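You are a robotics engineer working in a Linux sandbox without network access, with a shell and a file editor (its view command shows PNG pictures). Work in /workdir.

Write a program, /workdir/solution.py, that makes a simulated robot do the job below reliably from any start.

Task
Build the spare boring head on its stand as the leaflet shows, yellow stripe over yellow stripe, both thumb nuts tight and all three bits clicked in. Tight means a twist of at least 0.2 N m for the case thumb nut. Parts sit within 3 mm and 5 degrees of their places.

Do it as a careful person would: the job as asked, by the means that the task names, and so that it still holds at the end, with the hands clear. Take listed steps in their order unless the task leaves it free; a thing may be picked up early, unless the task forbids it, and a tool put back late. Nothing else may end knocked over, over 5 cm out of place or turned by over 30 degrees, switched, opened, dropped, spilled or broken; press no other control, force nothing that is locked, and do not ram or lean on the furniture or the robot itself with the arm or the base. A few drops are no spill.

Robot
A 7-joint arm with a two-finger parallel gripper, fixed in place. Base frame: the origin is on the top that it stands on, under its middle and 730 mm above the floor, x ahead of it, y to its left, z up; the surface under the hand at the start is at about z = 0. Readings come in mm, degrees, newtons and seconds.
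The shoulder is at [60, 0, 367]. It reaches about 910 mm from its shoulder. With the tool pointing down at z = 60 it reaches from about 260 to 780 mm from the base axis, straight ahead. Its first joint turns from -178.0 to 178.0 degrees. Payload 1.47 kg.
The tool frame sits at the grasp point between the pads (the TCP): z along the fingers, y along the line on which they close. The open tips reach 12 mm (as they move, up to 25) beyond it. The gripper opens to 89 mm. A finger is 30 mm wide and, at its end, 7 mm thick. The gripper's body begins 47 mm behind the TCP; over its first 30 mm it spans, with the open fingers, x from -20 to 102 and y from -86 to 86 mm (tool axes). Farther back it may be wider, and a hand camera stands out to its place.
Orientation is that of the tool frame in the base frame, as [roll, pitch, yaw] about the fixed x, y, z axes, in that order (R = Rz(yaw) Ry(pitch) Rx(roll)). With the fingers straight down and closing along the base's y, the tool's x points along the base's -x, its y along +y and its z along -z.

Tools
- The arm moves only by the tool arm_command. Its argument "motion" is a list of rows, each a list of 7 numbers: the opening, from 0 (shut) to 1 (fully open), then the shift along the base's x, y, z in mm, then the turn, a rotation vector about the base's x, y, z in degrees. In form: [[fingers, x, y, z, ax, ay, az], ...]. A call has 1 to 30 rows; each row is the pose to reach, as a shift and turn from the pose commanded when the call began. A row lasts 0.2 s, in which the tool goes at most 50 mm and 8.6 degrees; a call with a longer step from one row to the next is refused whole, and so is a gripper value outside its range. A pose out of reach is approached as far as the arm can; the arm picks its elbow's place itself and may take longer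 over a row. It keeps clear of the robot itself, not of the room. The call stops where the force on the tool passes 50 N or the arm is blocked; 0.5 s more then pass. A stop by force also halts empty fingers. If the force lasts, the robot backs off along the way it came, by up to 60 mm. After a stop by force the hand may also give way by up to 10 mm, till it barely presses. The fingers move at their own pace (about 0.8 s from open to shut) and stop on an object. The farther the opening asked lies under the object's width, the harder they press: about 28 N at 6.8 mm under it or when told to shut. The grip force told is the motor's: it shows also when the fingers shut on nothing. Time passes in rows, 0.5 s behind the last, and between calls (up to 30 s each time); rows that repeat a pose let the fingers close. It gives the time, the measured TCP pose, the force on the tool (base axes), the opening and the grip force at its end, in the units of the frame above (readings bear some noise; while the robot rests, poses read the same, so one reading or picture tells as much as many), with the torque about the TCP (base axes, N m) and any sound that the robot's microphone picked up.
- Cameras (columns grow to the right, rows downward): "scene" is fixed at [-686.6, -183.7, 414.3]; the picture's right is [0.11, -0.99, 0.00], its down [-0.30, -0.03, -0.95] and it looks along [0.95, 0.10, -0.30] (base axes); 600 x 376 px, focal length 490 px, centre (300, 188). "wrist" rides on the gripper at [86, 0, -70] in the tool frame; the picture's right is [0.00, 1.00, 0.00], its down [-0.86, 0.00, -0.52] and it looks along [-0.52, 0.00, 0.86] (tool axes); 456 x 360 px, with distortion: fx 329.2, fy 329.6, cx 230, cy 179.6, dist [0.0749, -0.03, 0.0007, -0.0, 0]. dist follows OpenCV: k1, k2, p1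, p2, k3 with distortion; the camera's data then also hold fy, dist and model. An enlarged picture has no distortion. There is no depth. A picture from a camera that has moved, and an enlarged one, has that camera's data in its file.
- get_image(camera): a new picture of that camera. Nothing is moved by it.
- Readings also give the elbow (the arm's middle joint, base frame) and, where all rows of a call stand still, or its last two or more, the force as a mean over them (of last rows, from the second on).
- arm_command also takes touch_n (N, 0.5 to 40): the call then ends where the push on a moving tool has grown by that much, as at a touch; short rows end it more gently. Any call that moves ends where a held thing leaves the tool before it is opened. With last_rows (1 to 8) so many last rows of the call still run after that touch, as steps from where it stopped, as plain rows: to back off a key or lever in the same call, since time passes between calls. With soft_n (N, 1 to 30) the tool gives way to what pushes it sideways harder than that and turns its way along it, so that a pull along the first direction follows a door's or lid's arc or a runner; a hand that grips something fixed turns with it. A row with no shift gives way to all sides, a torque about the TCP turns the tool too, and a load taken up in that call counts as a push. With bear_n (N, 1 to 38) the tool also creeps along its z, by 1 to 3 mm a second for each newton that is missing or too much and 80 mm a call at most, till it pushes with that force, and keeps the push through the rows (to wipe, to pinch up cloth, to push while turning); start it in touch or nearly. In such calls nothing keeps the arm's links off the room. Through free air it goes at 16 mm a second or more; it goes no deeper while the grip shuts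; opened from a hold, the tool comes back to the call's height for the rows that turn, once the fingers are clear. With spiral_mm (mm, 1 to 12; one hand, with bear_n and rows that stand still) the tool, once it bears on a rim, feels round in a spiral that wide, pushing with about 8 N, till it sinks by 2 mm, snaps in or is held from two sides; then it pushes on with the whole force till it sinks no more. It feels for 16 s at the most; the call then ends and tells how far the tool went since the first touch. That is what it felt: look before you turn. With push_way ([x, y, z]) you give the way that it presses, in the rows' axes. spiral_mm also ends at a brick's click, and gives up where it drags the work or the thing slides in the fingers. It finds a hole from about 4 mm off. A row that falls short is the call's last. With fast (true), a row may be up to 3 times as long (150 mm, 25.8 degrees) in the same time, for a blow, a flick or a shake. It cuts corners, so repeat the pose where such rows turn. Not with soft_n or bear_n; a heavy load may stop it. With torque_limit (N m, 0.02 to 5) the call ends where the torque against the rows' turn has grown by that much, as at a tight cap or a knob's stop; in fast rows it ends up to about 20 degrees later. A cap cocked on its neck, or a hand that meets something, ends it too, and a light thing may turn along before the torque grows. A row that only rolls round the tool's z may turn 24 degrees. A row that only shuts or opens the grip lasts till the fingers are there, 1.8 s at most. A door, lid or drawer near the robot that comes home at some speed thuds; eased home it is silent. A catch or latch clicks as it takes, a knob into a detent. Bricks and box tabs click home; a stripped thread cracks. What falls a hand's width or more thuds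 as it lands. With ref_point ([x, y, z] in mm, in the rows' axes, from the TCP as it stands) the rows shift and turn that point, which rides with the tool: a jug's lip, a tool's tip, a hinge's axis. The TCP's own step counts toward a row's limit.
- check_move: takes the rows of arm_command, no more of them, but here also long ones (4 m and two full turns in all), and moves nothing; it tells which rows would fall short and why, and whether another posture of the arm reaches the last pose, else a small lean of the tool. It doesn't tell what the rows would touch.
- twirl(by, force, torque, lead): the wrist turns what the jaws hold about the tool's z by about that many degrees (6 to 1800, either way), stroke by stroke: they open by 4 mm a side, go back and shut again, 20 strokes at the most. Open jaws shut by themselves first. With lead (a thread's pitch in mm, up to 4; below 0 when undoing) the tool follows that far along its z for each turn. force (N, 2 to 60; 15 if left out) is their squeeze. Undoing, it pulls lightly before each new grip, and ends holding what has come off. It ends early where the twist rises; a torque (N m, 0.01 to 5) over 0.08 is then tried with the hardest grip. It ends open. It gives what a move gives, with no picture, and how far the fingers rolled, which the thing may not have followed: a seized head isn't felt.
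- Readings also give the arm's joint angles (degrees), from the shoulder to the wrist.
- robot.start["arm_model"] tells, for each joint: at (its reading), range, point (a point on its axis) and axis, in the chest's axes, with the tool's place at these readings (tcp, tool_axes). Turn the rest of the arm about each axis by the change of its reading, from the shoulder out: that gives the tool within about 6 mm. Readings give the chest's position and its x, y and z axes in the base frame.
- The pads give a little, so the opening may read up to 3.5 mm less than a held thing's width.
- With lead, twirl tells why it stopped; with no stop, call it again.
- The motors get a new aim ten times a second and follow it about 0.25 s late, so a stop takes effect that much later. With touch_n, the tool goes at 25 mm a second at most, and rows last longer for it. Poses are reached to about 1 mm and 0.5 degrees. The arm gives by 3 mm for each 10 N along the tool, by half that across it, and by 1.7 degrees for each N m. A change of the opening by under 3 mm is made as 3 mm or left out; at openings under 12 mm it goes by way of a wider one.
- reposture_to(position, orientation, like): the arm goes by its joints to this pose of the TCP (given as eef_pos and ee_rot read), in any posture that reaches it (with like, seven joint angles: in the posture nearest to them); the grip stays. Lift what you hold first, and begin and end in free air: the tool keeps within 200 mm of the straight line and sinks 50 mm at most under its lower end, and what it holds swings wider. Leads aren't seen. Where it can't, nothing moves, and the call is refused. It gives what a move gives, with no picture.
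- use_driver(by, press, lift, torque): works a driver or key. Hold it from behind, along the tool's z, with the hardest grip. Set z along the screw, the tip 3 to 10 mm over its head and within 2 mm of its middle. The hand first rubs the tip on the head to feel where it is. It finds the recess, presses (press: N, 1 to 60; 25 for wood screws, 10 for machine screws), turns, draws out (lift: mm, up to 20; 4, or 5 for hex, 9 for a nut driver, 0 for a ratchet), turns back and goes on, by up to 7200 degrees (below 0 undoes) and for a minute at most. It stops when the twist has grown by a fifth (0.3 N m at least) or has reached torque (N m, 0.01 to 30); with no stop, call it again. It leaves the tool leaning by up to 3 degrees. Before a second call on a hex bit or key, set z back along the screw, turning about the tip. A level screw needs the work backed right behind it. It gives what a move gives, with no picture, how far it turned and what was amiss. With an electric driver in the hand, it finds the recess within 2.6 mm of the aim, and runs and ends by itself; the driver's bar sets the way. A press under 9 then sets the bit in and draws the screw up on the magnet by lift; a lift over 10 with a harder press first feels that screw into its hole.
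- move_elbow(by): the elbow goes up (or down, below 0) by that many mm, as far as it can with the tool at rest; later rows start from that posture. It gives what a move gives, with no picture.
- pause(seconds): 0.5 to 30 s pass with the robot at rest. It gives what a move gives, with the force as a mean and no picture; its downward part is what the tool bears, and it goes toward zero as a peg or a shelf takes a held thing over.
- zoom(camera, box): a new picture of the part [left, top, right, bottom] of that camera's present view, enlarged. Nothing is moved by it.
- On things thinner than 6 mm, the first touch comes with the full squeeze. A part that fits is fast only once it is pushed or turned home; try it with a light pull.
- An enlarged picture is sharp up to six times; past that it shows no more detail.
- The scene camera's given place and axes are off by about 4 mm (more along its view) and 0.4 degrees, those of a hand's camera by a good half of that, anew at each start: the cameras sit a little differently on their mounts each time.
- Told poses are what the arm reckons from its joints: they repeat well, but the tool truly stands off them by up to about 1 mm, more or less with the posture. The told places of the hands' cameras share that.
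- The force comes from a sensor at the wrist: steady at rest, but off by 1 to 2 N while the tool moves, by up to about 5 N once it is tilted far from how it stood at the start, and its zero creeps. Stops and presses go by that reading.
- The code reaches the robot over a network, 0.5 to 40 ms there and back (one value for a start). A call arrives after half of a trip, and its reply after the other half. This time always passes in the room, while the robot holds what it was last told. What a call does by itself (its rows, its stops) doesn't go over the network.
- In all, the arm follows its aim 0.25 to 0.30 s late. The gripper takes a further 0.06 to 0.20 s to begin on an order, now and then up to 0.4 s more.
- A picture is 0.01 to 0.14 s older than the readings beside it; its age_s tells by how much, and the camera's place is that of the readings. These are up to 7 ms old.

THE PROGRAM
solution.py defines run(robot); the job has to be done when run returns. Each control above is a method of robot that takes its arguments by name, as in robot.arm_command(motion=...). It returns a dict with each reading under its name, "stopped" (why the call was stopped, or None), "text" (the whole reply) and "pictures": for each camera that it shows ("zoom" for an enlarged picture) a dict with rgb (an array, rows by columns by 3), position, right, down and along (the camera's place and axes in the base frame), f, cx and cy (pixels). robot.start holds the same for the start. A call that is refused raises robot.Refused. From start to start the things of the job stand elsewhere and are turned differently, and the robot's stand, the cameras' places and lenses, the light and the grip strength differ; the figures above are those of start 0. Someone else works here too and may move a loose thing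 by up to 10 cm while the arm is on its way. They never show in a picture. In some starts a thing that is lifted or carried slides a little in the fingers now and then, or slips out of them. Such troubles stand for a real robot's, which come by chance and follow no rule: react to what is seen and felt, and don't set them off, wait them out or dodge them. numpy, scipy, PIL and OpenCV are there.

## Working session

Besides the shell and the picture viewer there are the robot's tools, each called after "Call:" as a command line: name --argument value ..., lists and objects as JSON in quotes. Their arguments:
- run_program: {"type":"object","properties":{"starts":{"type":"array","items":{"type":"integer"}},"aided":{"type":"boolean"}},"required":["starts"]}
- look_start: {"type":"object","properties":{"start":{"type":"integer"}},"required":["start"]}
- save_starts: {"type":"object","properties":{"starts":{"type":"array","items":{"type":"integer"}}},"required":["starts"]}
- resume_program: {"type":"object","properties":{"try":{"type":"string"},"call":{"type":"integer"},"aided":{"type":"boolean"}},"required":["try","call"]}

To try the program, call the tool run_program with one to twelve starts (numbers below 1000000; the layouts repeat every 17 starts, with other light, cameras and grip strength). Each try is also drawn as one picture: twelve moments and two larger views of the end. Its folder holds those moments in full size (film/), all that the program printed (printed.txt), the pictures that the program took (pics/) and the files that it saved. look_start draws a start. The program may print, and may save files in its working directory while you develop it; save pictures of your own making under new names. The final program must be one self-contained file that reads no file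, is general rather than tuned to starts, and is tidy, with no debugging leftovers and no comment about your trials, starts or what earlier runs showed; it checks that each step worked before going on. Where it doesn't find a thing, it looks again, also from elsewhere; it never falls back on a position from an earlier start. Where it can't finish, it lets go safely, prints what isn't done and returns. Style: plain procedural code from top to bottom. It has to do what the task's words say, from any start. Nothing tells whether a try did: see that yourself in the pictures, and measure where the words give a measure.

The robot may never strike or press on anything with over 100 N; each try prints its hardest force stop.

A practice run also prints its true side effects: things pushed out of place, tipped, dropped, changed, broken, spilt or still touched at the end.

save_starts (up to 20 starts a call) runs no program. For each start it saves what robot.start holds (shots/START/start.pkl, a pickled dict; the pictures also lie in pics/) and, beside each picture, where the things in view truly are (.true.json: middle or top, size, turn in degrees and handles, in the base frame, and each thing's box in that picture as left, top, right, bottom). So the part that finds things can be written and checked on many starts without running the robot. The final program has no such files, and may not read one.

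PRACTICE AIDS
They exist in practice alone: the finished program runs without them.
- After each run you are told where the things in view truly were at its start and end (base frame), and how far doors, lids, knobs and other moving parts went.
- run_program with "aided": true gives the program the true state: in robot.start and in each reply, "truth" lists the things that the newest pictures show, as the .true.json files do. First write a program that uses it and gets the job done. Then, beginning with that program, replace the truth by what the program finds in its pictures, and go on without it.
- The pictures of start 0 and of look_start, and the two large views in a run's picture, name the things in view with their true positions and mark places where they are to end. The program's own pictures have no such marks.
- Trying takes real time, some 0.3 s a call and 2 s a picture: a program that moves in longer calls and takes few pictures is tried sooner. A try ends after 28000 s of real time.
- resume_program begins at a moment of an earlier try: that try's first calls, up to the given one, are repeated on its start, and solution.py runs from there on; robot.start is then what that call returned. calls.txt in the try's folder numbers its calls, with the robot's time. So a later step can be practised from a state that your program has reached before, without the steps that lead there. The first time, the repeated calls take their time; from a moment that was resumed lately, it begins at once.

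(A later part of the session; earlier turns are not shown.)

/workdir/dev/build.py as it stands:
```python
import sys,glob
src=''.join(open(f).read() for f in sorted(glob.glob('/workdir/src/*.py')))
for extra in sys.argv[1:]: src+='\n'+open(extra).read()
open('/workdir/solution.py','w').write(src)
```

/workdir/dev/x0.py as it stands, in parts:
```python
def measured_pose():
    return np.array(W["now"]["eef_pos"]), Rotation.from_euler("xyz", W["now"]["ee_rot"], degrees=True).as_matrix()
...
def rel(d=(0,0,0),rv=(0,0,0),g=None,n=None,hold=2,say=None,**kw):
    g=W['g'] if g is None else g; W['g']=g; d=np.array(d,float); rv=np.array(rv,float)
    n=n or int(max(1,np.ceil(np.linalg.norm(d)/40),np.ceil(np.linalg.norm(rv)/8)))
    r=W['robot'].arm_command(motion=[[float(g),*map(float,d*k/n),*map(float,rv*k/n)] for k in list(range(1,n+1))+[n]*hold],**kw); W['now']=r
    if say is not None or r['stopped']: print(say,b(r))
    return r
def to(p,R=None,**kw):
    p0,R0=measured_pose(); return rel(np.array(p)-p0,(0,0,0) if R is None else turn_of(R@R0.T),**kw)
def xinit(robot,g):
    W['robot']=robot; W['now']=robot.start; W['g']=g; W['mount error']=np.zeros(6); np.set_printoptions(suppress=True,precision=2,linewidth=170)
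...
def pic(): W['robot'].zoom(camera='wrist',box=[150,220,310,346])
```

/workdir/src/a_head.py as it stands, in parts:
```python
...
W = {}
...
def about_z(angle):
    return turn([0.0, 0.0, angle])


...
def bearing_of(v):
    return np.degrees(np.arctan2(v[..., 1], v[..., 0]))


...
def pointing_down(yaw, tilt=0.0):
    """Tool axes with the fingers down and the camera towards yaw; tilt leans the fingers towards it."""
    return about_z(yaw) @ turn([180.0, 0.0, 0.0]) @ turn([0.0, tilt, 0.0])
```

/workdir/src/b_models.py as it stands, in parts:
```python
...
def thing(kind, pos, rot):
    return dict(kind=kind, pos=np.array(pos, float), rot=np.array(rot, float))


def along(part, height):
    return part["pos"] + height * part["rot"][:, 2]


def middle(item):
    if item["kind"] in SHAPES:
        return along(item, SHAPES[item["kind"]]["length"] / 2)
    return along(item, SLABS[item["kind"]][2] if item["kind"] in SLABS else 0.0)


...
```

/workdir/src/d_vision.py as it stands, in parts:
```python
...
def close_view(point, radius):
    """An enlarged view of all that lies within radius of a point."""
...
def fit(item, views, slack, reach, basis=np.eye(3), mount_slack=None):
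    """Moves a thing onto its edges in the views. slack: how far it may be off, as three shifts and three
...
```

```bash
cd /workdir; cat > dev/x1.py <<'E'
def s(r): return f"t{r['time_s']} {r['eef_pos']} {r['ee_rot']} {r['ft_force']} w{r['grip_width']} gf{r['grip_force']}"+''.join(l for l in r['text'].split('\n') if 'sound' in l or 'click' in l or 'stopped' in l)
def run(robot):
    top=np.array([400.68,-261.52,137.35]); xinit(robot,26/89)
    def tell(r,t=''):
        z=robot.zoom(camera='wrist',box=[100,150,360,355])
        print(t,s(r),[(t['centre'],t['tilt']) for t in z['truth'] if ('bear' in t['name'] or 'drive' in t['name']) and t['centre'][2]>40])
    rel([0,0,10]); to([top[0]-1.5,top[1],140]); to([top[0]-1.5,top[1],140]); tell(rel(g=15.6/89,hold=4),'straddle')
    tell(rel([0,0,-6]))
    for n in (15,20,25,30,30,36):
        tell(rel(n=15,hold=0,bear_n=n,soft_n=1,g=W['now']['grip_width']/89),n)
E
python3 dev/build.py dev/x0.py dev/x1.py
```

```text
(no output)
```

Call:
resume_program --try "016_start11" --call 145 --aided true

```text
start 11: the program ran to its end; ended at 215 s after 19 calls; force stops 0; side effects: head bearing1 is still touched; picture: runs/019_start11/film.png
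truly, at the start (base frame, mm): bronze bush middle [615.0, -36.0, 9.0], turned -2.0 degrees; side spindle middle [689.0, -342.0, 30.0], turned 128.0 degrees; needle bearing middle [270.0, -335.0, 6.0], turned -155.0 degrees; bronze bush middle [552.0, -284.0, 9.0], turned -74.0 degrees; drive spindle middle [432.0, -407.0, 34.0], turned -155.0 degrees; needle bearing middle [383.0, -388.0, 6.0], turned 7.0 degrees; bronze bush middle [554.0, -399.0, 9.0], turned -153.0 degrees; side spindle middle [493.0, -377.0, 30.0], turned 88.0 degrees; needle bearing middle [275.0, -395.0, 6.0], turned -58.0 degrees; dowel pin middle [655.0, -407.0, 14.0], turned -51.0 degrees; dowel pin middle [634.0, -353.0, 14.0], turned 119.0 degrees; gear case middle [259.0, -84.0, 20.0], turned -156.0 degrees; case thumb nut middle [511.0, -175.0, 9.0], turned 19.0 degrees; case thumb nut middle [576.0, -350.0, 9.0], turned 120.0 degrees; dowel drill middle [202.0, -323.0, 34.0], turned 100.0 degrees; hinge cup bit middle [74.0, -204.0, 12.0], turned -105.0 degrees
truly, at the end (base frame, mm): bronze bush middle [615.0, -36.0, 9.0], turned -2.0 degrees; side spindle middle [689.0, -342.0, 30.0], turned 128.0 degrees; needle bearing middle [270.0, -335.0, 6.0], turned -155.0 degrees; bronze bush middle [400.0, -260.0, 57.0], turned -75.0 degrees; drive spindle middle [400.0, -258.0, 76.0], turned -160.0 degrees; needle bearing middle [400.0, -256.0, 102.0], turned 14.0 degrees; bronze bush middle [424.0, -255.0, 56.0], turned -135.0 degrees; side spindle middle [424.0, -255.0, 80.0], turned 102.0 degrees; needle bearing middle [275.0, -395.0, 6.0], turned -58.0 degrees; dowel pin middle [350.0, -246.0, 58.0], turned -56.0 degrees; dowel pin middle [450.0, -270.0, 58.0], turned 124.0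 degrees; gear case middle [259.0, -84.0, 20.0], turned -156.0 degrees; case thumb nut middle [511.0, -175.0, 9.0], turned 19.0 degrees; case thumb nut middle [576.0, -350.0, 9.0], turned 120.0 degrees; dowel drill middle [202.0, -323.0, 34.0], turned 100.0 degrees; hinge cup bit middle [74.0, -204.0, 12.0], turned -105.0 degrees
straddle t191.8 [399.5, -262.1, 139.3] [-179.9, 0.3, -0.2] [-0.1, -0.4, -0.1] w15.1 gf0.2 [([400.0, -261.0, 75.0], 0), ([400.0, -261.0, 103.0], 2)]
 t192.9 [398.9, -262.2, 133.9] [-179.9, 0.3, -0.2] [0.1, -0.1, 0.0] w15.1 gf0.0 [([400.0, -261.0, 75.0], 0), ([400.0, -261.0, 103.0], 2)]
15 t196.5 [399.4, -262.8, 132.8] [-179.0, 0.2, -0.1] [-0.7, -0.6, 15.5] w15.8 gf3.0 [([400.0, -261.0, 75.0], 0), ([400.0, -261.0, 102.0], 3)]
20 t200.1 [399.2, -263.1, 132.3] [-178.1, 0.1, -0.2] [1.0, -1.4, 20.0] w16.6 gf3.0 [([400.0, -261.0, 75.0], 0), ([400.0, -261.0, 102.0], 3)]
25 t203.6 [399.2, -263.6, 131.4] [-176.6, 0.0, 0.0] [0.9, -1.7, 23.1] w17.3 gf4.5 [([400.0, -261.0, 75.0], 0), ([400.0, -261.0, 102.0], 4)]
30 t207.2 [398.9, -263.5, 130.4] [-173.8, -0.5, 0.1] [0.0, -1.9, 30.8] w18.0 gf6.6 [([400.0, -261.0, 75.0], 1), ([400.0, -260.0, 102.0], 4)]
30 t210.8 [399.1, -261.9, 129.8] [-170.6, -0.5, 0.2] [0.3, -3.1, 28.9] w17.6 gf5.8 [([400.0, -259.0, 76.0], 4), ([400.0, -257.0, 102.0], 7)]
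36 t215.1 [398.2, -261.6, 128.4] [-167.6, -1.6, 0.1] [0.6, -10.0, 33.8] w18.4 gf27.1 [([400.0, -258.0, 76.0], 5), ([400.0, -256.0, 102.0], 9)]
```

```bash
cd /workdir; cat > dev/x1.py <<'E'
def s(r): return f"{r['eef_pos']} {r['ee_rot']} {r['ft_force']} {r['moment']}"+''.join(l for l in r['text'].split('\n') if 'sound' in l or 'click' in l or 'stopped' in l)
def run(robot):
    top=np.array([400.68,-261.52,137.35]); xinit(robot,0.0); p,R=measured_pose()
    def tell(r,t=''):
        W['now']=r; z=robot.zoom(camera='wrist',box=[100,150,360,355])
        print(t,s(r),[(t['centre'][2],t['tilt'],t['yaw']) for t in z['truth'] if ('bear' in t['name'] or 'drive' in t['name']) and t['centre'][2]>40])
    def back():
        for k in range(12):
            if W['now']['ft_force'][2]<1 and W['now']['eef_pos'][2]>top[2]+1: break
            rel([0,0,8],hold=1)
        to(top+[0,0,2],R); to(top+[0,0,2],R); rel([0,0,-7],n=3); rel([-1.8,1.3,-3],n=3)
    ph=np.arange(1,31)*2*np.pi/6; env=np.r_[np.ones(29),0]; c,sn=np.cos(ph)*env,np.sin(ph)*env; o=0*c
    for name,rows in (('wobble',[o,o,o,o,2.5*c,2.5*sn,o]),('twist',[o,o,o,o,o,o,9.5*sn]),('circle',[o,2*c,2*sn,o,o,o,o])):
        back()
        for k in range(3): tell(robot.arm_command(motion=np.array(rows).T.tolist(),bear_n=13,ref_point=[0,0,-21]),name)
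E
python3 dev/build.py dev/x0.py dev/x1.py
```

```text
(no output)
```

Call:
resume_program --try "009_start11" --call 119 --aided true

```text
start 11: the program ran to its end; ended at 250 s after 37 calls; force stops 0; side effects: head bearing1 is still touched; picture: runs/020_start11/film.png
truly, at the start (base frame, mm): bronze bush middle [615.0, -36.0, 9.0], turned -2.0 degrees; side spindle middle [689.0, -342.0, 30.0], turned 128.0 degrees; needle bearing middle [270.0, -335.0, 6.0], turned -155.0 degrees; bronze bush middle [552.0, -284.0, 9.0], turned -74.0 degrees; drive spindle middle [432.0, -407.0, 34.0], turned -155.0 degrees; needle bearing middle [383.0, -388.0, 6.0], turned 7.0 degrees; bronze bush middle [554.0, -399.0, 9.0], turned -153.0 degrees; side spindle middle [493.0, -377.0, 30.0], turned 88.0 degrees; needle bearing middle [275.0, -395.0, 6.0], turned -58.0 degrees; dowel pin middle [655.0, -407.0, 14.0], turned -51.0 degrees; dowel pin middle [634.0, -353.0, 14.0], turned 119.0 degrees; gear case middle [259.0, -84.0, 20.0], turned -156.0 degrees; case thumb nut middle [511.0, -175.0, 9.0], turned 19.0 degrees; case thumb nut middle [576.0, -350.0, 9.0], turned 120.0 degrees; dowel drill middle [202.0, -323.0, 34.0], turned 100.0 degrees; hinge cup bit middle [74.0, -204.0, 12.0], turned -105.0 degrees
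truly, at the end (base frame, mm): bronze bush middle [615.0, -36.0, 9.0], turned -2.0 degrees; side spindle middle [689.0, -342.0, 30.0], turned 128.0 degrees; needle bearing middle [270.0, -335.0, 6.0], turned -155.0 degrees; bronze bush middle [400.0, -261.0, 56.0], turned -75.0 degrees; drive spindle middle [400.0, -261.0, 75.0], turned -164.0 degrees; needle bearing middle [401.0, -262.0, 107.0], turned 15.0 degrees; bronze bush middle [425.0, -255.0, 56.0], turned -135.0 degrees; side spindle middle [425.0, -255.0, 80.0], turned 97.0 degrees; needle bearing middle [275.0, -395.0, 6.0], turned -58.0 degrees; dowel pin middle [350.0, -246.0, 58.0], turned -56.0 degrees; dowel pin middle [450.0, -270.0, 58.0], turned 124.0 degrees; gear case middle [259.0, -84.0, 20.0], turned -156.0 degrees; case thumb nut middle [511.0, -175.0, 9.0], turned 19.0 degrees; case thumb nut middle [576.0, -350.0, 9.0], turned 120.0 degrees; dowel drill middle [202.0, -323.0, 34.0], turned 100.0 degrees; hinge cup bit middle [74.0, -204.0, 12.0], turned -105.0 degrees
wobble [401.3, -261.6, 124.5] [179.8, -0.2, -0.2] [0.3, 0.8, 10.7] [-0.03, -0.06, -0.01] [(75.0, 0, -157.0), (105.0, 1, 12.0)]
wobble [401.5, -261.5, 119.1] [179.6, -0.4, -0.1] [0.0, 1.0, 10.8] [0.03, -0.09, 0.0] [(75.0, 1, -157.0), (101.0, 1, 14.0)]
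wobble [401.1, -261.2, 112.9] [179.8, -0.4, -0.1] [-0.2, 1.5, 11.8] [-0.04, -0.01, 0.01] [(75.0, 0, -157.0), (97.0, 1, 15.0)]
twist [401.2, -261.4, 123.2] [179.9, -0.1, 0.0] [-0.9, 1.8, 12.5] [0.02, 0.07, -0.04] [(75.0, 0, -161.0), (107.0, 1, 15.0)]
twist [401.2, -261.7, 122.7] [179.8, 0.2, -0.1] [-1.1, 1.9, 12.4] [0.05, 0.08, -0.03] [(75.0, 0, -162.0), (107.0, 1, 15.0)]
twist [401.0, -261.6, 121.9] [179.5, -0.1, -0.2] [-0.4, 1.7, 12.5] [0.07, 0.03, -0.04] [(75.0, 0, -162.0), (106.0, 1, 15.0)]
circle [401.5, -261.9, 124.0] [179.8, -0.3, -0.1] [-0.4, 1.3, 11.7] [0.02, 0.03, 0.01] [(75.0, 0, -163.0), (108.0, 1, 15.0)]
circle [401.6, -261.8, 122.8] [179.8, -0.3, -0.1] [-1.4, 1.8, 14.2] [0.05, 0.01, 0.02] [(75.0, 0, -164.0), (107.0, 1, 15.0)]
circle [401.6, -261.8, 122.6] [179.9, -0.3, -0.1] [-1.1, 1.4, 13.8] [0.1, 0.02, 0.0] [(75.0, 0, -164.0), (107.0, 1, 15.0)]
```

```bash
cd /workdir; cat > dev/x1.py <<'E'
def s(r): return f"{r['eef_pos']} {r['ft_force']}"+''.join(l for l in r['text'].split('\n') if 'sound' in l or 'click' in l or 'stopped' in l)
def run(robot):
    top=np.array([400.68,-261.52,137.35]); xinit(robot,0.0); p,R=measured_pose()
    def tell(r,t=''):
        W['now']=r; z=robot.zoom(camera='wrist',box=[100,150,360,355])
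        T=[(t['centre'][2],t['tilt']) for t in z['truth'] if ('bear' in t['name'] or 'drive' in t['name']) and t['centre'][2]>40]
        print(t,s(r),T); return T[-1][0]
    to(top+[0,0,2],R); to(top+[0,0,2],R); rel([0,0,-7],n=3); rel([-1.8,1.3,-3],n=3); zc=111
    for amp,per,f in ((4,6,13),(2.5,6,17),(3,4,13),(3,6,9),(4,6,13),(4,6,13),(4,6,13),(4,6,13),(4,6,13)):
        ph=np.arange(1,31)*2*np.pi/per; env=np.r_[np.ones(28),0,0]; c,sn=np.cos(ph)*env,np.sin(ph)*env; o=0*c
        zc=tell(robot.arm_command(motion=np.array([o,o,o,o,amp*c,amp*sn,o]).T.tolist(),bear_n=f,ref_point=[0,0,zc-W['now']['eef_pos'][2]]),(amp,per,f))
        if W['now']['eef_pos'][2]-zc<18 and zc>83:
            rel([1.8,-1.3,f/3+1]); rel(g=25/89,hold=3); to([top[0],top[1],zc+22],R); to([top[0],top[1],zc+22],R); rel(g=0,hold=3); rel([-1.8,1.3,-3],n=3); print('regrip')
E
python3 dev/build.py dev/x0.py dev/x1.py
```

```text
(no output)
```

Call:
resume_program --try "009_start11" --call 119 --aided true

```text
start 11: the program ran to its end; ended at 249 s after 34 calls; force stops 0; side effects: head spindle1 is still touched; head bearing1 is still touched; picture: runs/021_start11/film.png
truly, at the start (base frame, mm): bronze bush middle [615.0, -36.0, 9.0], turned -2.0 degrees; side spindle middle [689.0, -342.0, 30.0], turned 128.0 degrees; needle bearing middle [270.0, -335.0, 6.0], turned -155.0 degrees; bronze bush middle [552.0, -284.0, 9.0], turned -74.0 degrees; drive spindle middle [432.0, -407.0, 34.0], turned -155.0 degrees; needle bearing middle [383.0, -388.0, 6.0], turned 7.0 degrees; bronze bush middle [554.0, -399.0, 9.0], turned -153.0 degrees; side spindle middle [493.0, -377.0, 30.0], turned 88.0 degrees; needle bearing middle [275.0, -395.0, 6.0], turned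 -58.0 degrees; dowel pin middle [655.0, -407.0, 14.0], turned -51.0 degrees; dowel pin middle [634.0, -353.0, 14.0], turned 119.0 degrees; gear case middle [259.0, -84.0, 20.0], turned -156.0 degrees; case thumb nut middle [511.0, -175.0, 9.0], turned 19.0 degrees; case thumb nut middle [576.0, -350.0, 9.0], turned 120.0 degrees; dowel drill middle [202.0, -323.0, 34.0], turned 100.0 degrees; hinge cup bit middle [74.0, -204.0, 12.0], turned -105.0 degrees
truly, at the end (base frame, mm): bronze bush middle [615.0, -36.0, 9.0], turned -2.0 degrees; side spindle middle [689.0, -342.0, 30.0], turned 128.0 degrees; needle bearing middle [270.0, -335.0, 6.0], turned -155.0 degrees; bronze bush middle [400.0, -261.0, 56.0], turned -76.0 degrees; drive spindle middle [399.0, -261.0, 75.0], turned -178.0 degrees; needle bearing middle [399.0, -261.0, 83.0], turned 15.0 degrees; bronze bush middle [424.0, -255.0, 56.0], turned -134.0 degrees; side spindle middle [424.0, -255.0, 80.0], turned 105.0 degrees; needle bearing middle [275.0, -395.0, 6.0], turned -58.0 degrees; dowel pin middle [350.0, -246.0, 58.0], turned -56.0 degrees; dowel pin middle [450.0, -270.0, 58.0], turned 124.0 degrees; gear case middle [259.0, -84.0, 20.0], turned -156.0 degrees; case thumb nut middle [511.0, -175.0, 9.0], turned 19.0 degrees; case thumb nut middle [576.0, -350.0, 9.0], turned 120.0 degrees; dowel drill middle [202.0, -323.0, 34.0], turned 100.0 degrees; hinge cup bit middle [74.0, -204.0, 12.0], turned -105.0 degrees
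(4, 6, 13) [401.0, -261.6, 122.0] [0.1, 1.7, 11.3] [(75.0, 1), (103.0, 1)]
(2.5, 6, 17) [401.1, -261.4, 113.2] [-0.4, 2.1, 15.0] [(75.0, 0), (98.0, 1)]
regrip
(3, 4, 13) [401.6, -261.2, 112.7] [-1.1, 1.8, 13.8] [(75.0, 0), (94.0, 1)]
(3, 6, 9) [401.0, -261.7, 109.1] [0.6, 0.8, 8.8] [(75.0, 1), (91.0, 2)]
(4, 6, 13) [401.1, -261.4, 100.7] [1.0, 1.0, 10.4] [(75.0, 1), (86.0, 1)]
regrip
(4, 6, 13) [400.8, -261.4, 100.5] [0.3, 2.1, 11.8] [(75.0, 1), (82.0, 2)]
(4, 6, 13) [400.4, -261.3, 100.3] [0.8, 1.8, 11.7] [(75.0, 1), (82.0, 1)]
(4, 6, 13) [399.7, -261.3, 100.3] [1.7, -0.8, 9.1] [(75.0, 1), (83.0, 1)]
(4, 6, 13) [399.3, -261.2, 100.3] [2.5, -0.9, 10.6] [(75.0, 1), (83.0, 1)]
```

```bash
cd /workdir; tail -2 runs/021_start11/calls.txt; cat >> dev/x0.py <<'E'
def s(r): return f"{r['eef_pos']} {r['ee_rot']} F{r['ft_force']} M{r['moment']} w{r['grip_width']}"+''.join(' |'+l[:200] for l in r['text'].split('\n') if not l.startswith(('chest','elbow','joint','time_s','eef','ee_rot','ft_force','moment','grip_','stops so','mean f')))
def tell(r,t,*names):
    W['now']=r; z=W['robot'].zoom(camera='wrist',box=[0,0,456,360])
    print(t,s(r),[(t['centre'],t['tilt'],t['yaw']) for t in z.get('truth',[]) if any(n in t['name'] for n in names) and t['centre'][2]>40])
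def goto(p,yaw,tilt=0,**kw):
    to(p,pointing_down(yaw,tilt),**kw); return to(p,pointing_down(yaw,tilt))
def wobble(amp,f,dz,per=6):
    ph=np.arange(1,31)*2*np.pi/per; env=np.r_[np.ones(28),0,0]; c,sn=np.cos(ph)*env,np.sin(ph)*env; o=0*c
    W['now']=W['robot'].arm_command(motion=np.array([o+W['g'],o,o,o,amp*c,amp*sn,o]).T.tolist(),bear_n=f,ref_point=[0,0,dz]); return W['now']
E
cat > dev/x1.py <<'E'
def run(robot):
    xinit(robot,0.0); rel([1,-1,4]); rel(g=25/89,hold=3); rel([0,0,20],n=3); rel([0,0,100],g=1)
    case=thing('case',[259,-84,0],about_z(24)); views=[]
    for yaw in (24,-40):
        goto([259,-84,170],yaw); views.append(close_view(middle(case),85))
    case=fit(case,views,(2,2,0,0,0,2),2.5); print(case['pos'],bearing_of(case['rot'][:,0]),case['match'])
    goto(case['pos']+[0,0,120],bearing_of(case['rot'][:,0]),g=62/89); goto(case['pos']+[0,0,43],bearing_of(case['rot'][:,0]))
    tell(rel(g=0,hold=3),'grip'); tell(rel([0,0,140]),'lift','case')
    goto([399.9,-258.6,175],0); tell(goto([399.9,-258.6,160],0),'over','case')
    for k in range(22):
        f=np.array(W['now']['ft_force']); r=rel([0.4*f[0],0.4*f[1],-4],n=2)
        print(k,r['eef_pos'],r['ft_force'],r['moment'])
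        if r['ft_force'][2]>14: break
    tell(r,'down','case')
E
python3 dev/build.py dev/x0.py dev/x1.py
```

```text
152 249.2 s arm_command
153 249.2 s zoom
```

Call:
resume_program --try "021_start11" --call 147 --aided true

```text
start 11: the program ran to its end; ended at 283 s after 42 calls; force stops 1, the hardest at 50 N; side effects: head case is still touched; picture: runs/022_start11/film.png
truly, at the start (base frame, mm): bronze bush middle [615.0, -36.0, 9.0], turned -2.0 degrees; side spindle middle [689.0, -342.0, 30.0], turned 128.0 degrees; needle bearing middle [270.0, -335.0, 6.0], turned -155.0 degrees; bronze bush middle [552.0, -284.0, 9.0], turned -74.0 degrees; drive spindle middle [432.0, -407.0, 34.0], turned -155.0 degrees; needle bearing middle [383.0, -388.0, 6.0], turned 7.0 degrees; bronze bush middle [554.0, -399.0, 9.0], turned -153.0 degrees; side spindle middle [493.0, -377.0, 30.0], turned 88.0 degrees; needle bearing middle [275.0, -395.0, 6.0], turned -58.0 degrees; dowel pin middle [655.0, -407.0, 14.0], turned -51.0 degrees; dowel pin middle [634.0, -353.0, 14.0], turned 119.0 degrees; gear case middle [259.0, -84.0, 20.0], turned -156.0 degrees; case thumb nut middle [511.0, -175.0, 9.0], turned 19.0 degrees; case thumb nut middle [576.0, -350.0, 9.0], turned 120.0 degrees; dowel drill middle [202.0, -323.0, 34.0], turned 100.0 degrees; hinge cup bit middle [74.0, -204.0, 12.0], turned -105.0 degrees
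truly, at the end (base frame, mm): bronze bush middle [615.0, -36.0, 9.0], turned -2.0 degrees; side spindle middle [689.0, -342.0, 30.0], turned 128.0 degrees; needle bearing middle [270.0, -335.0, 6.0], turned -155.0 degrees; drive spindle middle [400.0, -261.0, 75.0], turned -159.0 degrees; side spindle middle [425.0, -255.0, 80.0], turned 102.0 degrees; needle bearing middle [275.0, -395.0, 6.0], turned -58.0 degrees; gear case middle [401.0, -259.0, 76.0], turned -180.0 degrees; case thumb nut middle [511.0, -175.0, 9.0], turned 19.0 degrees; case thumb nut middle [576.0, -350.0, 9.0], turned 120.0 degrees; dowel drill middle [202.0, -323.0, 34.0], turned 100.0 degrees; hinge cup bit middle [74.0, -204.0, 12.0], turned -105.0 degrees; dowel drill middle [148.0, -333.0, 34.0], turned 100.0 degrees; bit holder middle [148.0, -333.0, 11.0], turned -170.0 degrees; leaflet middle [370.0, -558.0, 133.0], turned -174.0 degrees; spindle holder middle [682.0, -144.0, 14.0], turned -170.0 degrees
[258.47 -83.95   0.  ] 23.848099747881122 0.5754437933790045
grip [259.3, -84.2, 43.5] [-179.9, -0.2, 24.1] F[-1.1, 1.4, 3.9] M[-0.28, 0.26, -0.18] w47.9 []
lift [259.0, -83.9, 183.3] [-179.8, -0.1, 24.1] F[0.0, -0.4, -5.0] M[0.04, 0.01, 0.0] w47.9 [([259.0, -84.0, 160.0], 0, -156.0)]
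over [400.5, -258.7, 160.3] [180.0, 0.3, 0.0] F[-0.1, -0.3, -5.3] M[0.04, 0.0, 0.01] w47.9 [([400.0, -259.0, 137.0], 0, 180.0)]
0 [400.0, -258.2, 156.5] [0.3, -0.4, -5.3] [0.05, 0.05, 0.0]
1 [400.4, -258.4, 152.0] [0.0, -0.3, -5.4] [0.03, 0.01, 0.01]
2 [400.2, -258.4, 148.1] [0.2, -0.3, -5.4] [0.04, 0.04, 0.0]
3 [400.1, -258.4, 144.0] [0.1, -0.2, -5.3] [0.01, 0.02, 0.01]
4 [400.2, -258.3, 140.2] [0.0, -0.2, -5.1] [0.01, 0.0, 0.0]
5 [400.2, -258.4, 136.4] [0.1, -0.3, -5.0] [0.04, 0.02, -0.01]
6 [399.9, -258.4, 132.2] [0.3, -0.6, -4.8] [0.08, 0.05, -0.01]
7 [400.1, -258.8, 128.2] [0.2, -0.1, -5.3] [0.04, 0.02, 0.01]
8 [400.3, -258.7, 124.6] [0.1, -0.4, -5.0] [0.04, 0.01, 0.0]
9 [400.1, -258.9, 120.4] [0.1, 2.4, -4.0] [0.05, -0.03, 0.0]
10 [400.4, -258.8, 116.4] [0.1, -0.3, -5.0] [0.06, 0.02, 0.03]
11 [400.0, -258.5, 111.8] [0.4, -0.1, -5.2] [0.0, 0.03, 0.01]
12 [400.2, -258.6, 108.1] [0.0, -0.4, -5.0] [0.05, 0.02, 0.01]
13 [400.4, -258.6, 104.4] [0.2, -0.4, -5.1] [0.05, 0.02, 0.0]
14 [400.3, -258.7, 100.3] [-0.1, -0.2, -5.2] [0.02, -0.01, 0.01]
15 [401.4, -258.5, 99.4] [-2.3, 2.0, 5.2] [0.14, 0.17, -0.03]
16 [401.5, -258.4, 99.3] [-2.1, 2.6, 10.5] [0.36, 0.22, -0.17]
17 [401.5, -258.4, 99.1] [-5.1, 4.1, 19.3] [0.19, 0.03, 0.11]
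down [401.5, -258.4, 99.1] [179.9, 0.0, 0.0] F[-5.1, 4.1, 19.3] M[0.19, 0.03, 0.11] w47.9 [([401.0, -259.0, 76.0], 0, -180.0)]
```

```bash
cd /workdir; tail -1 runs/022_start11/calls.txt; cat > dev/x1.py <<'E'
def run(robot):
    xinit(robot,0.0); rel([-1,1,7]); rel(g=60/89,hold=3); rel([0,0,70],n=3)
    goto([511,-175,170],0,g=40/89); goto([511,-175,92],0)
    nut=fit(thing('nut',[511,-175,0],np.eye(3)),[close_view(np.array([511,-175,9.]),20)],(2,2,0,0,0,0),2); print(nut['pos'],nut['match'])
    goto(nut['pos']+[0,0,32],0); tell(rel(g=0,hold=3),'grip'); rel([0,0,140])
    goto([468.3,-258.6,170],0); goto([468.3,-258.6,147],0); pic()
    for k in range(10):
        r=rel([0,0,-2],n=2); print(k,r['eef_pos'],r['ft_force'],r['moment'])
        if r['ft_force'][2]>4: break
    tell(r,'down','nut'); pic()
    for k in range(4):
        r=robot.twirl(by=1800,force=15,torque=0.4,lead=1.25); tell(r,'twirl','nut'); print(r['time_s'],r['joint angles']); pic()
    print(r['text'])
E
python3 dev/build.py dev/x0.py dev/x1.py
```

```text
189 282.7 s zoom
```

Call:
resume_program --try "022_start11" --call 188 --aided true

```text
start 11: the program ran to its end; ended at 534 s after 35 calls; force stops 0; side effects: none; picture: runs/023_start11/film.png
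truly, at the start (base frame, mm): bronze bush middle [615.0, -36.0, 9.0], turned -2.0 degrees; side spindle middle [689.0, -342.0, 30.0], turned 128.0 degrees; needle bearing middle [270.0, -335.0, 6.0], turned -155.0 degrees; bronze bush middle [552.0, -284.0, 9.0], turned -74.0 degrees; drive spindle middle [432.0, -407.0, 34.0], turned -155.0 degrees; needle bearing middle [383.0, -388.0, 6.0], turned 7.0 degrees; bronze bush middle [554.0, -399.0, 9.0], turned -153.0 degrees; side spindle middle [493.0, -377.0, 30.0], turned 88.0 degrees; needle bearing middle [275.0, -395.0, 6.0], turned -58.0 degrees; dowel pin middle [655.0, -407.0, 14.0], turned -51.0 degrees; dowel pin middle [634.0, -353.0, 14.0], turned 119.0 degrees; gear case middle [259.0, -84.0, 20.0], turned -156.0 degrees; case thumb nut middle [511.0, -175.0, 9.0], turned 19.0 degrees; case thumb nut middle [576.0, -350.0, 9.0], turned 120.0 degrees; dowel drill middle [202.0, -323.0, 34.0], turned 100.0 degrees; hinge cup bit middle [74.0, -204.0, 12.0], turned -105.0 degrees
truly, at the end (base frame, mm): bronze bush middle [615.0, -36.0, 9.0], turned -2.0 degrees; side spindle middle [689.0, -342.0, 30.0], turned 128.0 degrees; needle bearing middle [270.0, -335.0, 6.0], turned -155.0 degrees; drive spindle middle [400.0, -261.0, 75.0], turned -159.0 degrees; side spindle middle [424.0, -255.0, 80.0], turned 102.0 degrees; needle bearing middle [275.0, -395.0, 6.0], turned -58.0 degrees; gear case middle [399.0, -257.0, 76.0], turned -180.0 degrees; case thumb nut middle [468.0, -258.0, 105.0], turned -28.0 degrees; case thumb nut middle [576.0, -350.0, 9.0], turned 120.0 degrees; dowel drill middle [202.0, -323.0, 34.0], turned 100.0 degrees; hinge cup bit middle [74.0, -204.0, 12.0], turned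 -105.0 degrees; dowel drill middle [148.0, -333.0, 34.0], turned 100.0 degrees; spindle holder middle [682.0, -144.0, 14.0], turned -170.0 degrees; leaflet middle [370.0, -558.0, 133.0], turned -174.0 degrees; bit holder middle [148.0, -333.0, 11.0], turned -170.0 degrees
[ 509.16 -174.88    0.  ] 0.7800501304092151
grip [510.5, -176.0, 33.1] [-180.0, -0.2, -0.1] F[0.8, -1.4, 5.0] M[-0.1, -0.04, 0.02] w25.2 []
0 [468.4, -259.3, 144.9] [-0.1, -0.1, -0.8] [-0.01, -0.01, 0.01]
1 [468.5, -259.2, 143.4] [-0.3, 1.4, 2.0] [0.06, -0.02, 0.01]
2 [468.7, -258.9, 143.0] [-1.0, 1.8, 4.2] [0.11, 0.01, 0.0]
down [468.7, -258.9, 143.0] [179.9, 0.1, 0.3] F[-1.0, 1.8, 4.2] M[0.11, 0.01, 0.0] w25.2 [([468.0, -259.0, 119.0], 0, 15.0)]
twirl [467.4, -257.7, 134.5] [179.9, -0.2, 129.7] F[-0.2, -0.4, 0.3] M[0.03, -0.02, 0.0] w38.5 |fingers rolled: 1130.0 |strokes: 7 [([468.0, -258.0, 109.0], 0, -35.0)]
372.8 [16.0, 31.2, -49.2, 123.6, 36.9, 41.1, 172.0]
twirl [467.7, -258.3, 132.8] [179.8, -0.1, 129.0] F[-0.3, -0.3, 0.2] M[0.03, -0.03, 0.0] w38.5 |fingers rolled: 900.0 |strokes: 6 [([468.0, -258.0, 106.0], 0, 144.0)]
434.9 [16.2, 31.8, -49.4, 123.5, 37.9, 41.1, 172.0]
twirl [467.7, -258.0, 131.9] [179.8, 0.2, -137.1] F[0.0, -0.1, 0.4] M[0.0, 0.02, 0.0] w38.9 |fingers rolled: 422.0 |strokes: 5 |stopped: it turns too hard, or the strokes slip, at about 0.37 N m [([468.0, -258.0, 105.0], 0, -26.0)]
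484.6 [0.2, 24.9, -32.5, 124.8, 23.0, 36.2, 88.3]
twirl [467.7, -257.9, 131.9] [179.8, -0.1, -60.1] F[0.4, -0.2, 0.3] M[0.02, 0.07, 0.01] w38.9 |fingers rolled: 453.0 |strokes: 6 |stopped: it turns too hard, or the strokes slip, at about 0.38 N m [([468.0, -258.0, 105.0], 0, -28.0)]
533.6 [-13.3, 22.0, -18.8, 125.6, 12.1, 34.0, 19.2]
time_s: 533.6
eef_pos: [467.7, -257.9, 131.9]
ee_rot: [179.8, -0.1, -60.1]
ft_force: [0.4, -0.2, 0.3]
mean force: [0.46, -0.25, 0.27]
moment: [0.02, 0.07, 0.01]
grip_width: 38.9
grip_force: 0.0
joint angles: [-13.3, 22.0, -18.8, 125.6, 12.1, 34.0, 19.2]
elbow: [208.1, -52.0, 619.9]
chest position: [-0.1, 0.1, 367.0]
chest axes: [[1.0, 0.0, 0.0], [0.0, 1.0, 0.0], [0.0, 0.0, 1.0]]
stops so far: 1, the hardest at 50 N
fingers rolled: 453.0
strokes: 6
stopped: it turns too hard, or the strokes slip, at about 0.38 N m
```

```bash
cd /workdir; tail -9 runs/023_start11/calls.txt | tr '\n' ';'; cat > dev/x1.py <<'E'
def run(robot):
    xinit(robot,39/89); rel([0,0,100]); 
    W['now']=robot.reposture_to(position=[330,-300,250],orientation=[180,0,0],like=[-48,-10,0,130,0,50,-48])
    goto([202,-323,180],0,g=24/89); goto([202,-323,110],0); pic()
    goto([202,-323,53],0); tell(rel(g=0,hold=3),'grip'); tell(rel([0,0,25],n=6),'lift'); rel([0,0,120]); pic()
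    goto([424.6,-255.7,190],0); goto([424.6,-255.7,163],0); p,R=measured_pose()
    v=close_view(p+[0,0,-45],25)
    be=fit(thing('drill',p+[0,0,-48],np.eye(3)),[v],(1,1,0.3,1,1,0),1.5)
    sp=fit(thing('side spindle',[423.7,-255.5,51],np.eye(3)),[v],(1.5,1.5,0,0,0,0),1.5)
    print(be['pos'],be['match'],along(sp,59),sp['match']); d=along(sp,59)-be['pos']; rel(d+[0,0,1])
    for k in range(20):
        f=np.array(W['now']['ft_force']); r=rel([0.5*f[0]-0.04*f[2],0.5*f[1]+0.03*f[2],-2.5],n=2); tell(r,k,'drill')
        if 'click' in r['text'] or r['ft_force'][2]>30: break
    pic()
E
python3 dev/build.py dev/x0.py dev/x1.py
```

```text
215 434.9 s twirl;216 435.0 s zoom;217 435.0 s zoom;218 484.6 s twirl;219 484.6 s zoom;220 484.6 s zoom;221 533.6 s twirl;222 533.7 s zoom;223 533.7 s zoom;
```

Call:
resume_program --try "023_start11" --call 220 --aided true

```text
start 11: the program ran to its end; ended at 535 s after 58 calls; force stops 0; side effects: head spindle2 is still touched; head bit0 is still touched; picture: runs/024_start11/film.png
truly, at the start (base frame, mm): bronze bush middle [615.0, -36.0, 9.0], turned -2.0 degrees; side spindle middle [689.0, -342.0, 30.0], turned 128.0 degrees; needle bearing middle [270.0, -335.0, 6.0], turned -155.0 degrees; bronze bush middle [552.0, -284.0, 9.0], turned -74.0 degrees; drive spindle middle [432.0, -407.0, 34.0], turned -155.0 degrees; needle bearing middle [383.0, -388.0, 6.0], turned 7.0 degrees; bronze bush middle [554.0, -399.0, 9.0], turned -153.0 degrees; side spindle middle [493.0, -377.0, 30.0], turned 88.0 degrees; needle bearing middle [275.0, -395.0, 6.0], turned -58.0 degrees; dowel pin middle [655.0, -407.0, 14.0], turned -51.0 degrees; dowel pin middle [634.0, -353.0, 14.0], turned 119.0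 degrees; gear case middle [259.0, -84.0, 20.0], turned -156.0 degrees; case thumb nut middle [511.0, -175.0, 9.0], turned 19.0 degrees; case thumb nut middle [576.0, -350.0, 9.0], turned 120.0 degrees; dowel drill middle [202.0, -323.0, 34.0], turned 100.0 degrees; hinge cup bit middle [74.0, -204.0, 12.0], turned -105.0 degrees
truly, at the end (base frame, mm): bronze bush middle [615.0, -36.0, 9.0], turned -2.0 degrees; side spindle middle [689.0, -342.0, 30.0], turned 128.0 degrees; needle bearing middle [270.0, -335.0, 6.0], turned -155.0 degrees; drive spindle middle [400.0, -261.0, 75.0], turned -159.0 degrees; side spindle middle [424.0, -255.0, 80.0], turned 107.0 degrees; needle bearing middle [275.0, -395.0, 6.0], turned -58.0 degrees; gear case middle [399.0, -257.0, 76.0], turned -180.0 degrees; case thumb nut middle [468.0, -258.0, 105.0], turned -26.0 degrees; case thumb nut middle [576.0, -350.0, 9.0], turned 120.0 degrees; dowel drill middle [424.0, -255.0, 120.0], turned 100.0 degrees; hinge cup bit middle [74.0, -204.0, 12.0], turned -105.0 degrees; dowel drill middle [148.0, -333.0, 34.0], turned 100.0 degrees; leaflet middle [370.0, -558.0, 133.0], turned -174.0 degrees; spindle holder middle [682.0, -144.0, 14.0], turned -170.0 degrees; bit holder middle [148.0, -333.0, 11.0], turned -170.0 degrees
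0.7, -0.1, 0.3] M[-0.03, 0.11, 0.01] w10.1 []
lift [201.8, -323.2, 77.9] [-180.0, 0.0, 0.0] F[0.2, -0.5, 0.0] M[0.06, 0.05, 0.01] w10.1 []
[ 424.81 -255.38  115.49] 0.7379226414942579 [ 423.44 -254.2   110.  ] 0.6013379075310524
0 [423.4, -254.6, 156.5] [-180.0, 0.0, 0.0] F[0.2, -0.3, 0.1] M[0.03, 0.03, 0.01] w10.1 [([423.0, -255.0, 137.0], 0, 100.0)]
1 [423.1, -254.7, 153.6] [-180.0, 0.0, 0.0] F[0.4, -0.3, -0.3] M[0.02, 0.05, 0.01] w10.1 [([423.0, -255.0, 135.0], 0, 100.0)]
2 [423.5, -254.7, 151.2] [-180.0, 0.0, 0.0] F[0.2, -0.2, 0.1] M[0.02, 0.02, 0.01] w10.1 [([423.0, -255.0, 132.0], 0, 100.0)]
3 [423.7, -255.4, 148.8] [-179.9, 0.0, 0.0] F[0.2, -0.2, 0.1] M[0.04, 0.02, 0.01] w10.1 [([423.0, -255.0, 130.0], 0, 100.0)]
4 [423.6, -255.4, 146.2] [-180.0, 0.0, 0.0] F[0.3, 0.0, 0.3] M[0.02, 0.05, 0.01] w10.1 [([423.0, -255.0, 127.0], 0, 100.0)]
5 [423.7, -255.3, 143.9] [-180.0, 0.0, 0.0] F[0.2, 0.2, 0.3] M[0.01, 0.01, 0.0] w10.1 [([423.0, -255.0, 125.0], 0, 100.0)]
6 [423.6, -255.1, 141.3] [-180.0, 0.0, 0.0] F[0.3, 0.0, -0.2] M[0.0, 0.04, 0.01] w10.1 [([423.0, -255.0, 122.0], 0, 100.0)]
7 [424.1, -254.9, 140.2] [-179.9, 0.0, 0.0] F[-0.4, 0.5, 2.7] M[0.06, 0.04, 0.02] w10.1 [([424.0, -255.0, 121.0], 0, 100.0)]
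8 [424.4, -255.0, 140.1] [-179.9, -0.1, 0.0] F[-1.6, 1.8, 8.2] M[0.12, 0.08, 0.01] w10.1 [([424.0, -255.0, 121.0], 0, 100.0)]
9 [424.4, -254.6, 138.9] [179.9, -0.2, 0.0] F[-1.0, 0.9, 9.9] M[0.08, 0.04, 0.01] w10.1 |heard: snap [([424.0, -255.0, 120.0], 0, 100.0)]
10 [424.4, -254.6, 138.8] [179.8, -0.3, 0.0] F[-1.6, 1.8, 15.3] M[0.1, 0.09, 0.01] w10.1 [([424.0, -255.0, 120.0], 0, 100.0)]
11 [424.3, -254.5, 138.8] [179.7, -0.5, 0.0] F[-1.7, 1.3, 18.3] M[0.1, 0.11, 0.01] w10.1 [([424.0, -255.0, 120.0], 0, 100.0)]
12 [424.2, -254.6, 137.4] [179.5, -0.8, 0.0] F[0.2, 0.0, 19.9] M[0.06, 0.03, 0.01] w10.1 [([424.0, -255.0, 120.0], 0, 100.0)]
13 [424.2, -254.5, 137.0] [179.4, -1.0, 0.0] F[0.3, -0.7, 23.0] M[0.05, 0.05, 0.01] w9.7 [([424.0, -255.0, 120.0], 0, 100.0)]
14 [423.8, -254.4, 136.8] [179.3, -1.1, 0.0] F[0.1, 0.2, 26.6] M[0.08, 0.06, 0.0] w10.1 [([424.0, -255.0, 120.0], 0, 100.0)]
15 [423.8, -254.4, 136.6] [179.2, -1.3, 0.0] F[-0.2, -0.3, 29.9] M[0.06, 0.06, 0.01] w10.1 [([424.0, -255.0, 120.0], 0, 100.0)]
16 [423.4, -254.2, 133.5] [179.3, -1.3, 0.0] F[1.8, -1.2, 27.5] M[0.1, 0.02, 0.01] w10.1 [([424.0, -255.0, 120.0], 0, 100.0)]
17 [423.5, -254.3, 133.5] [179.2, -1.3, 0.0] F[-0.2, 0.4, 34.0] M[0.14, 0.07, 0.01] w10.1 [([424.0, -255.0, 120.0], 0, 100.0)]
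```

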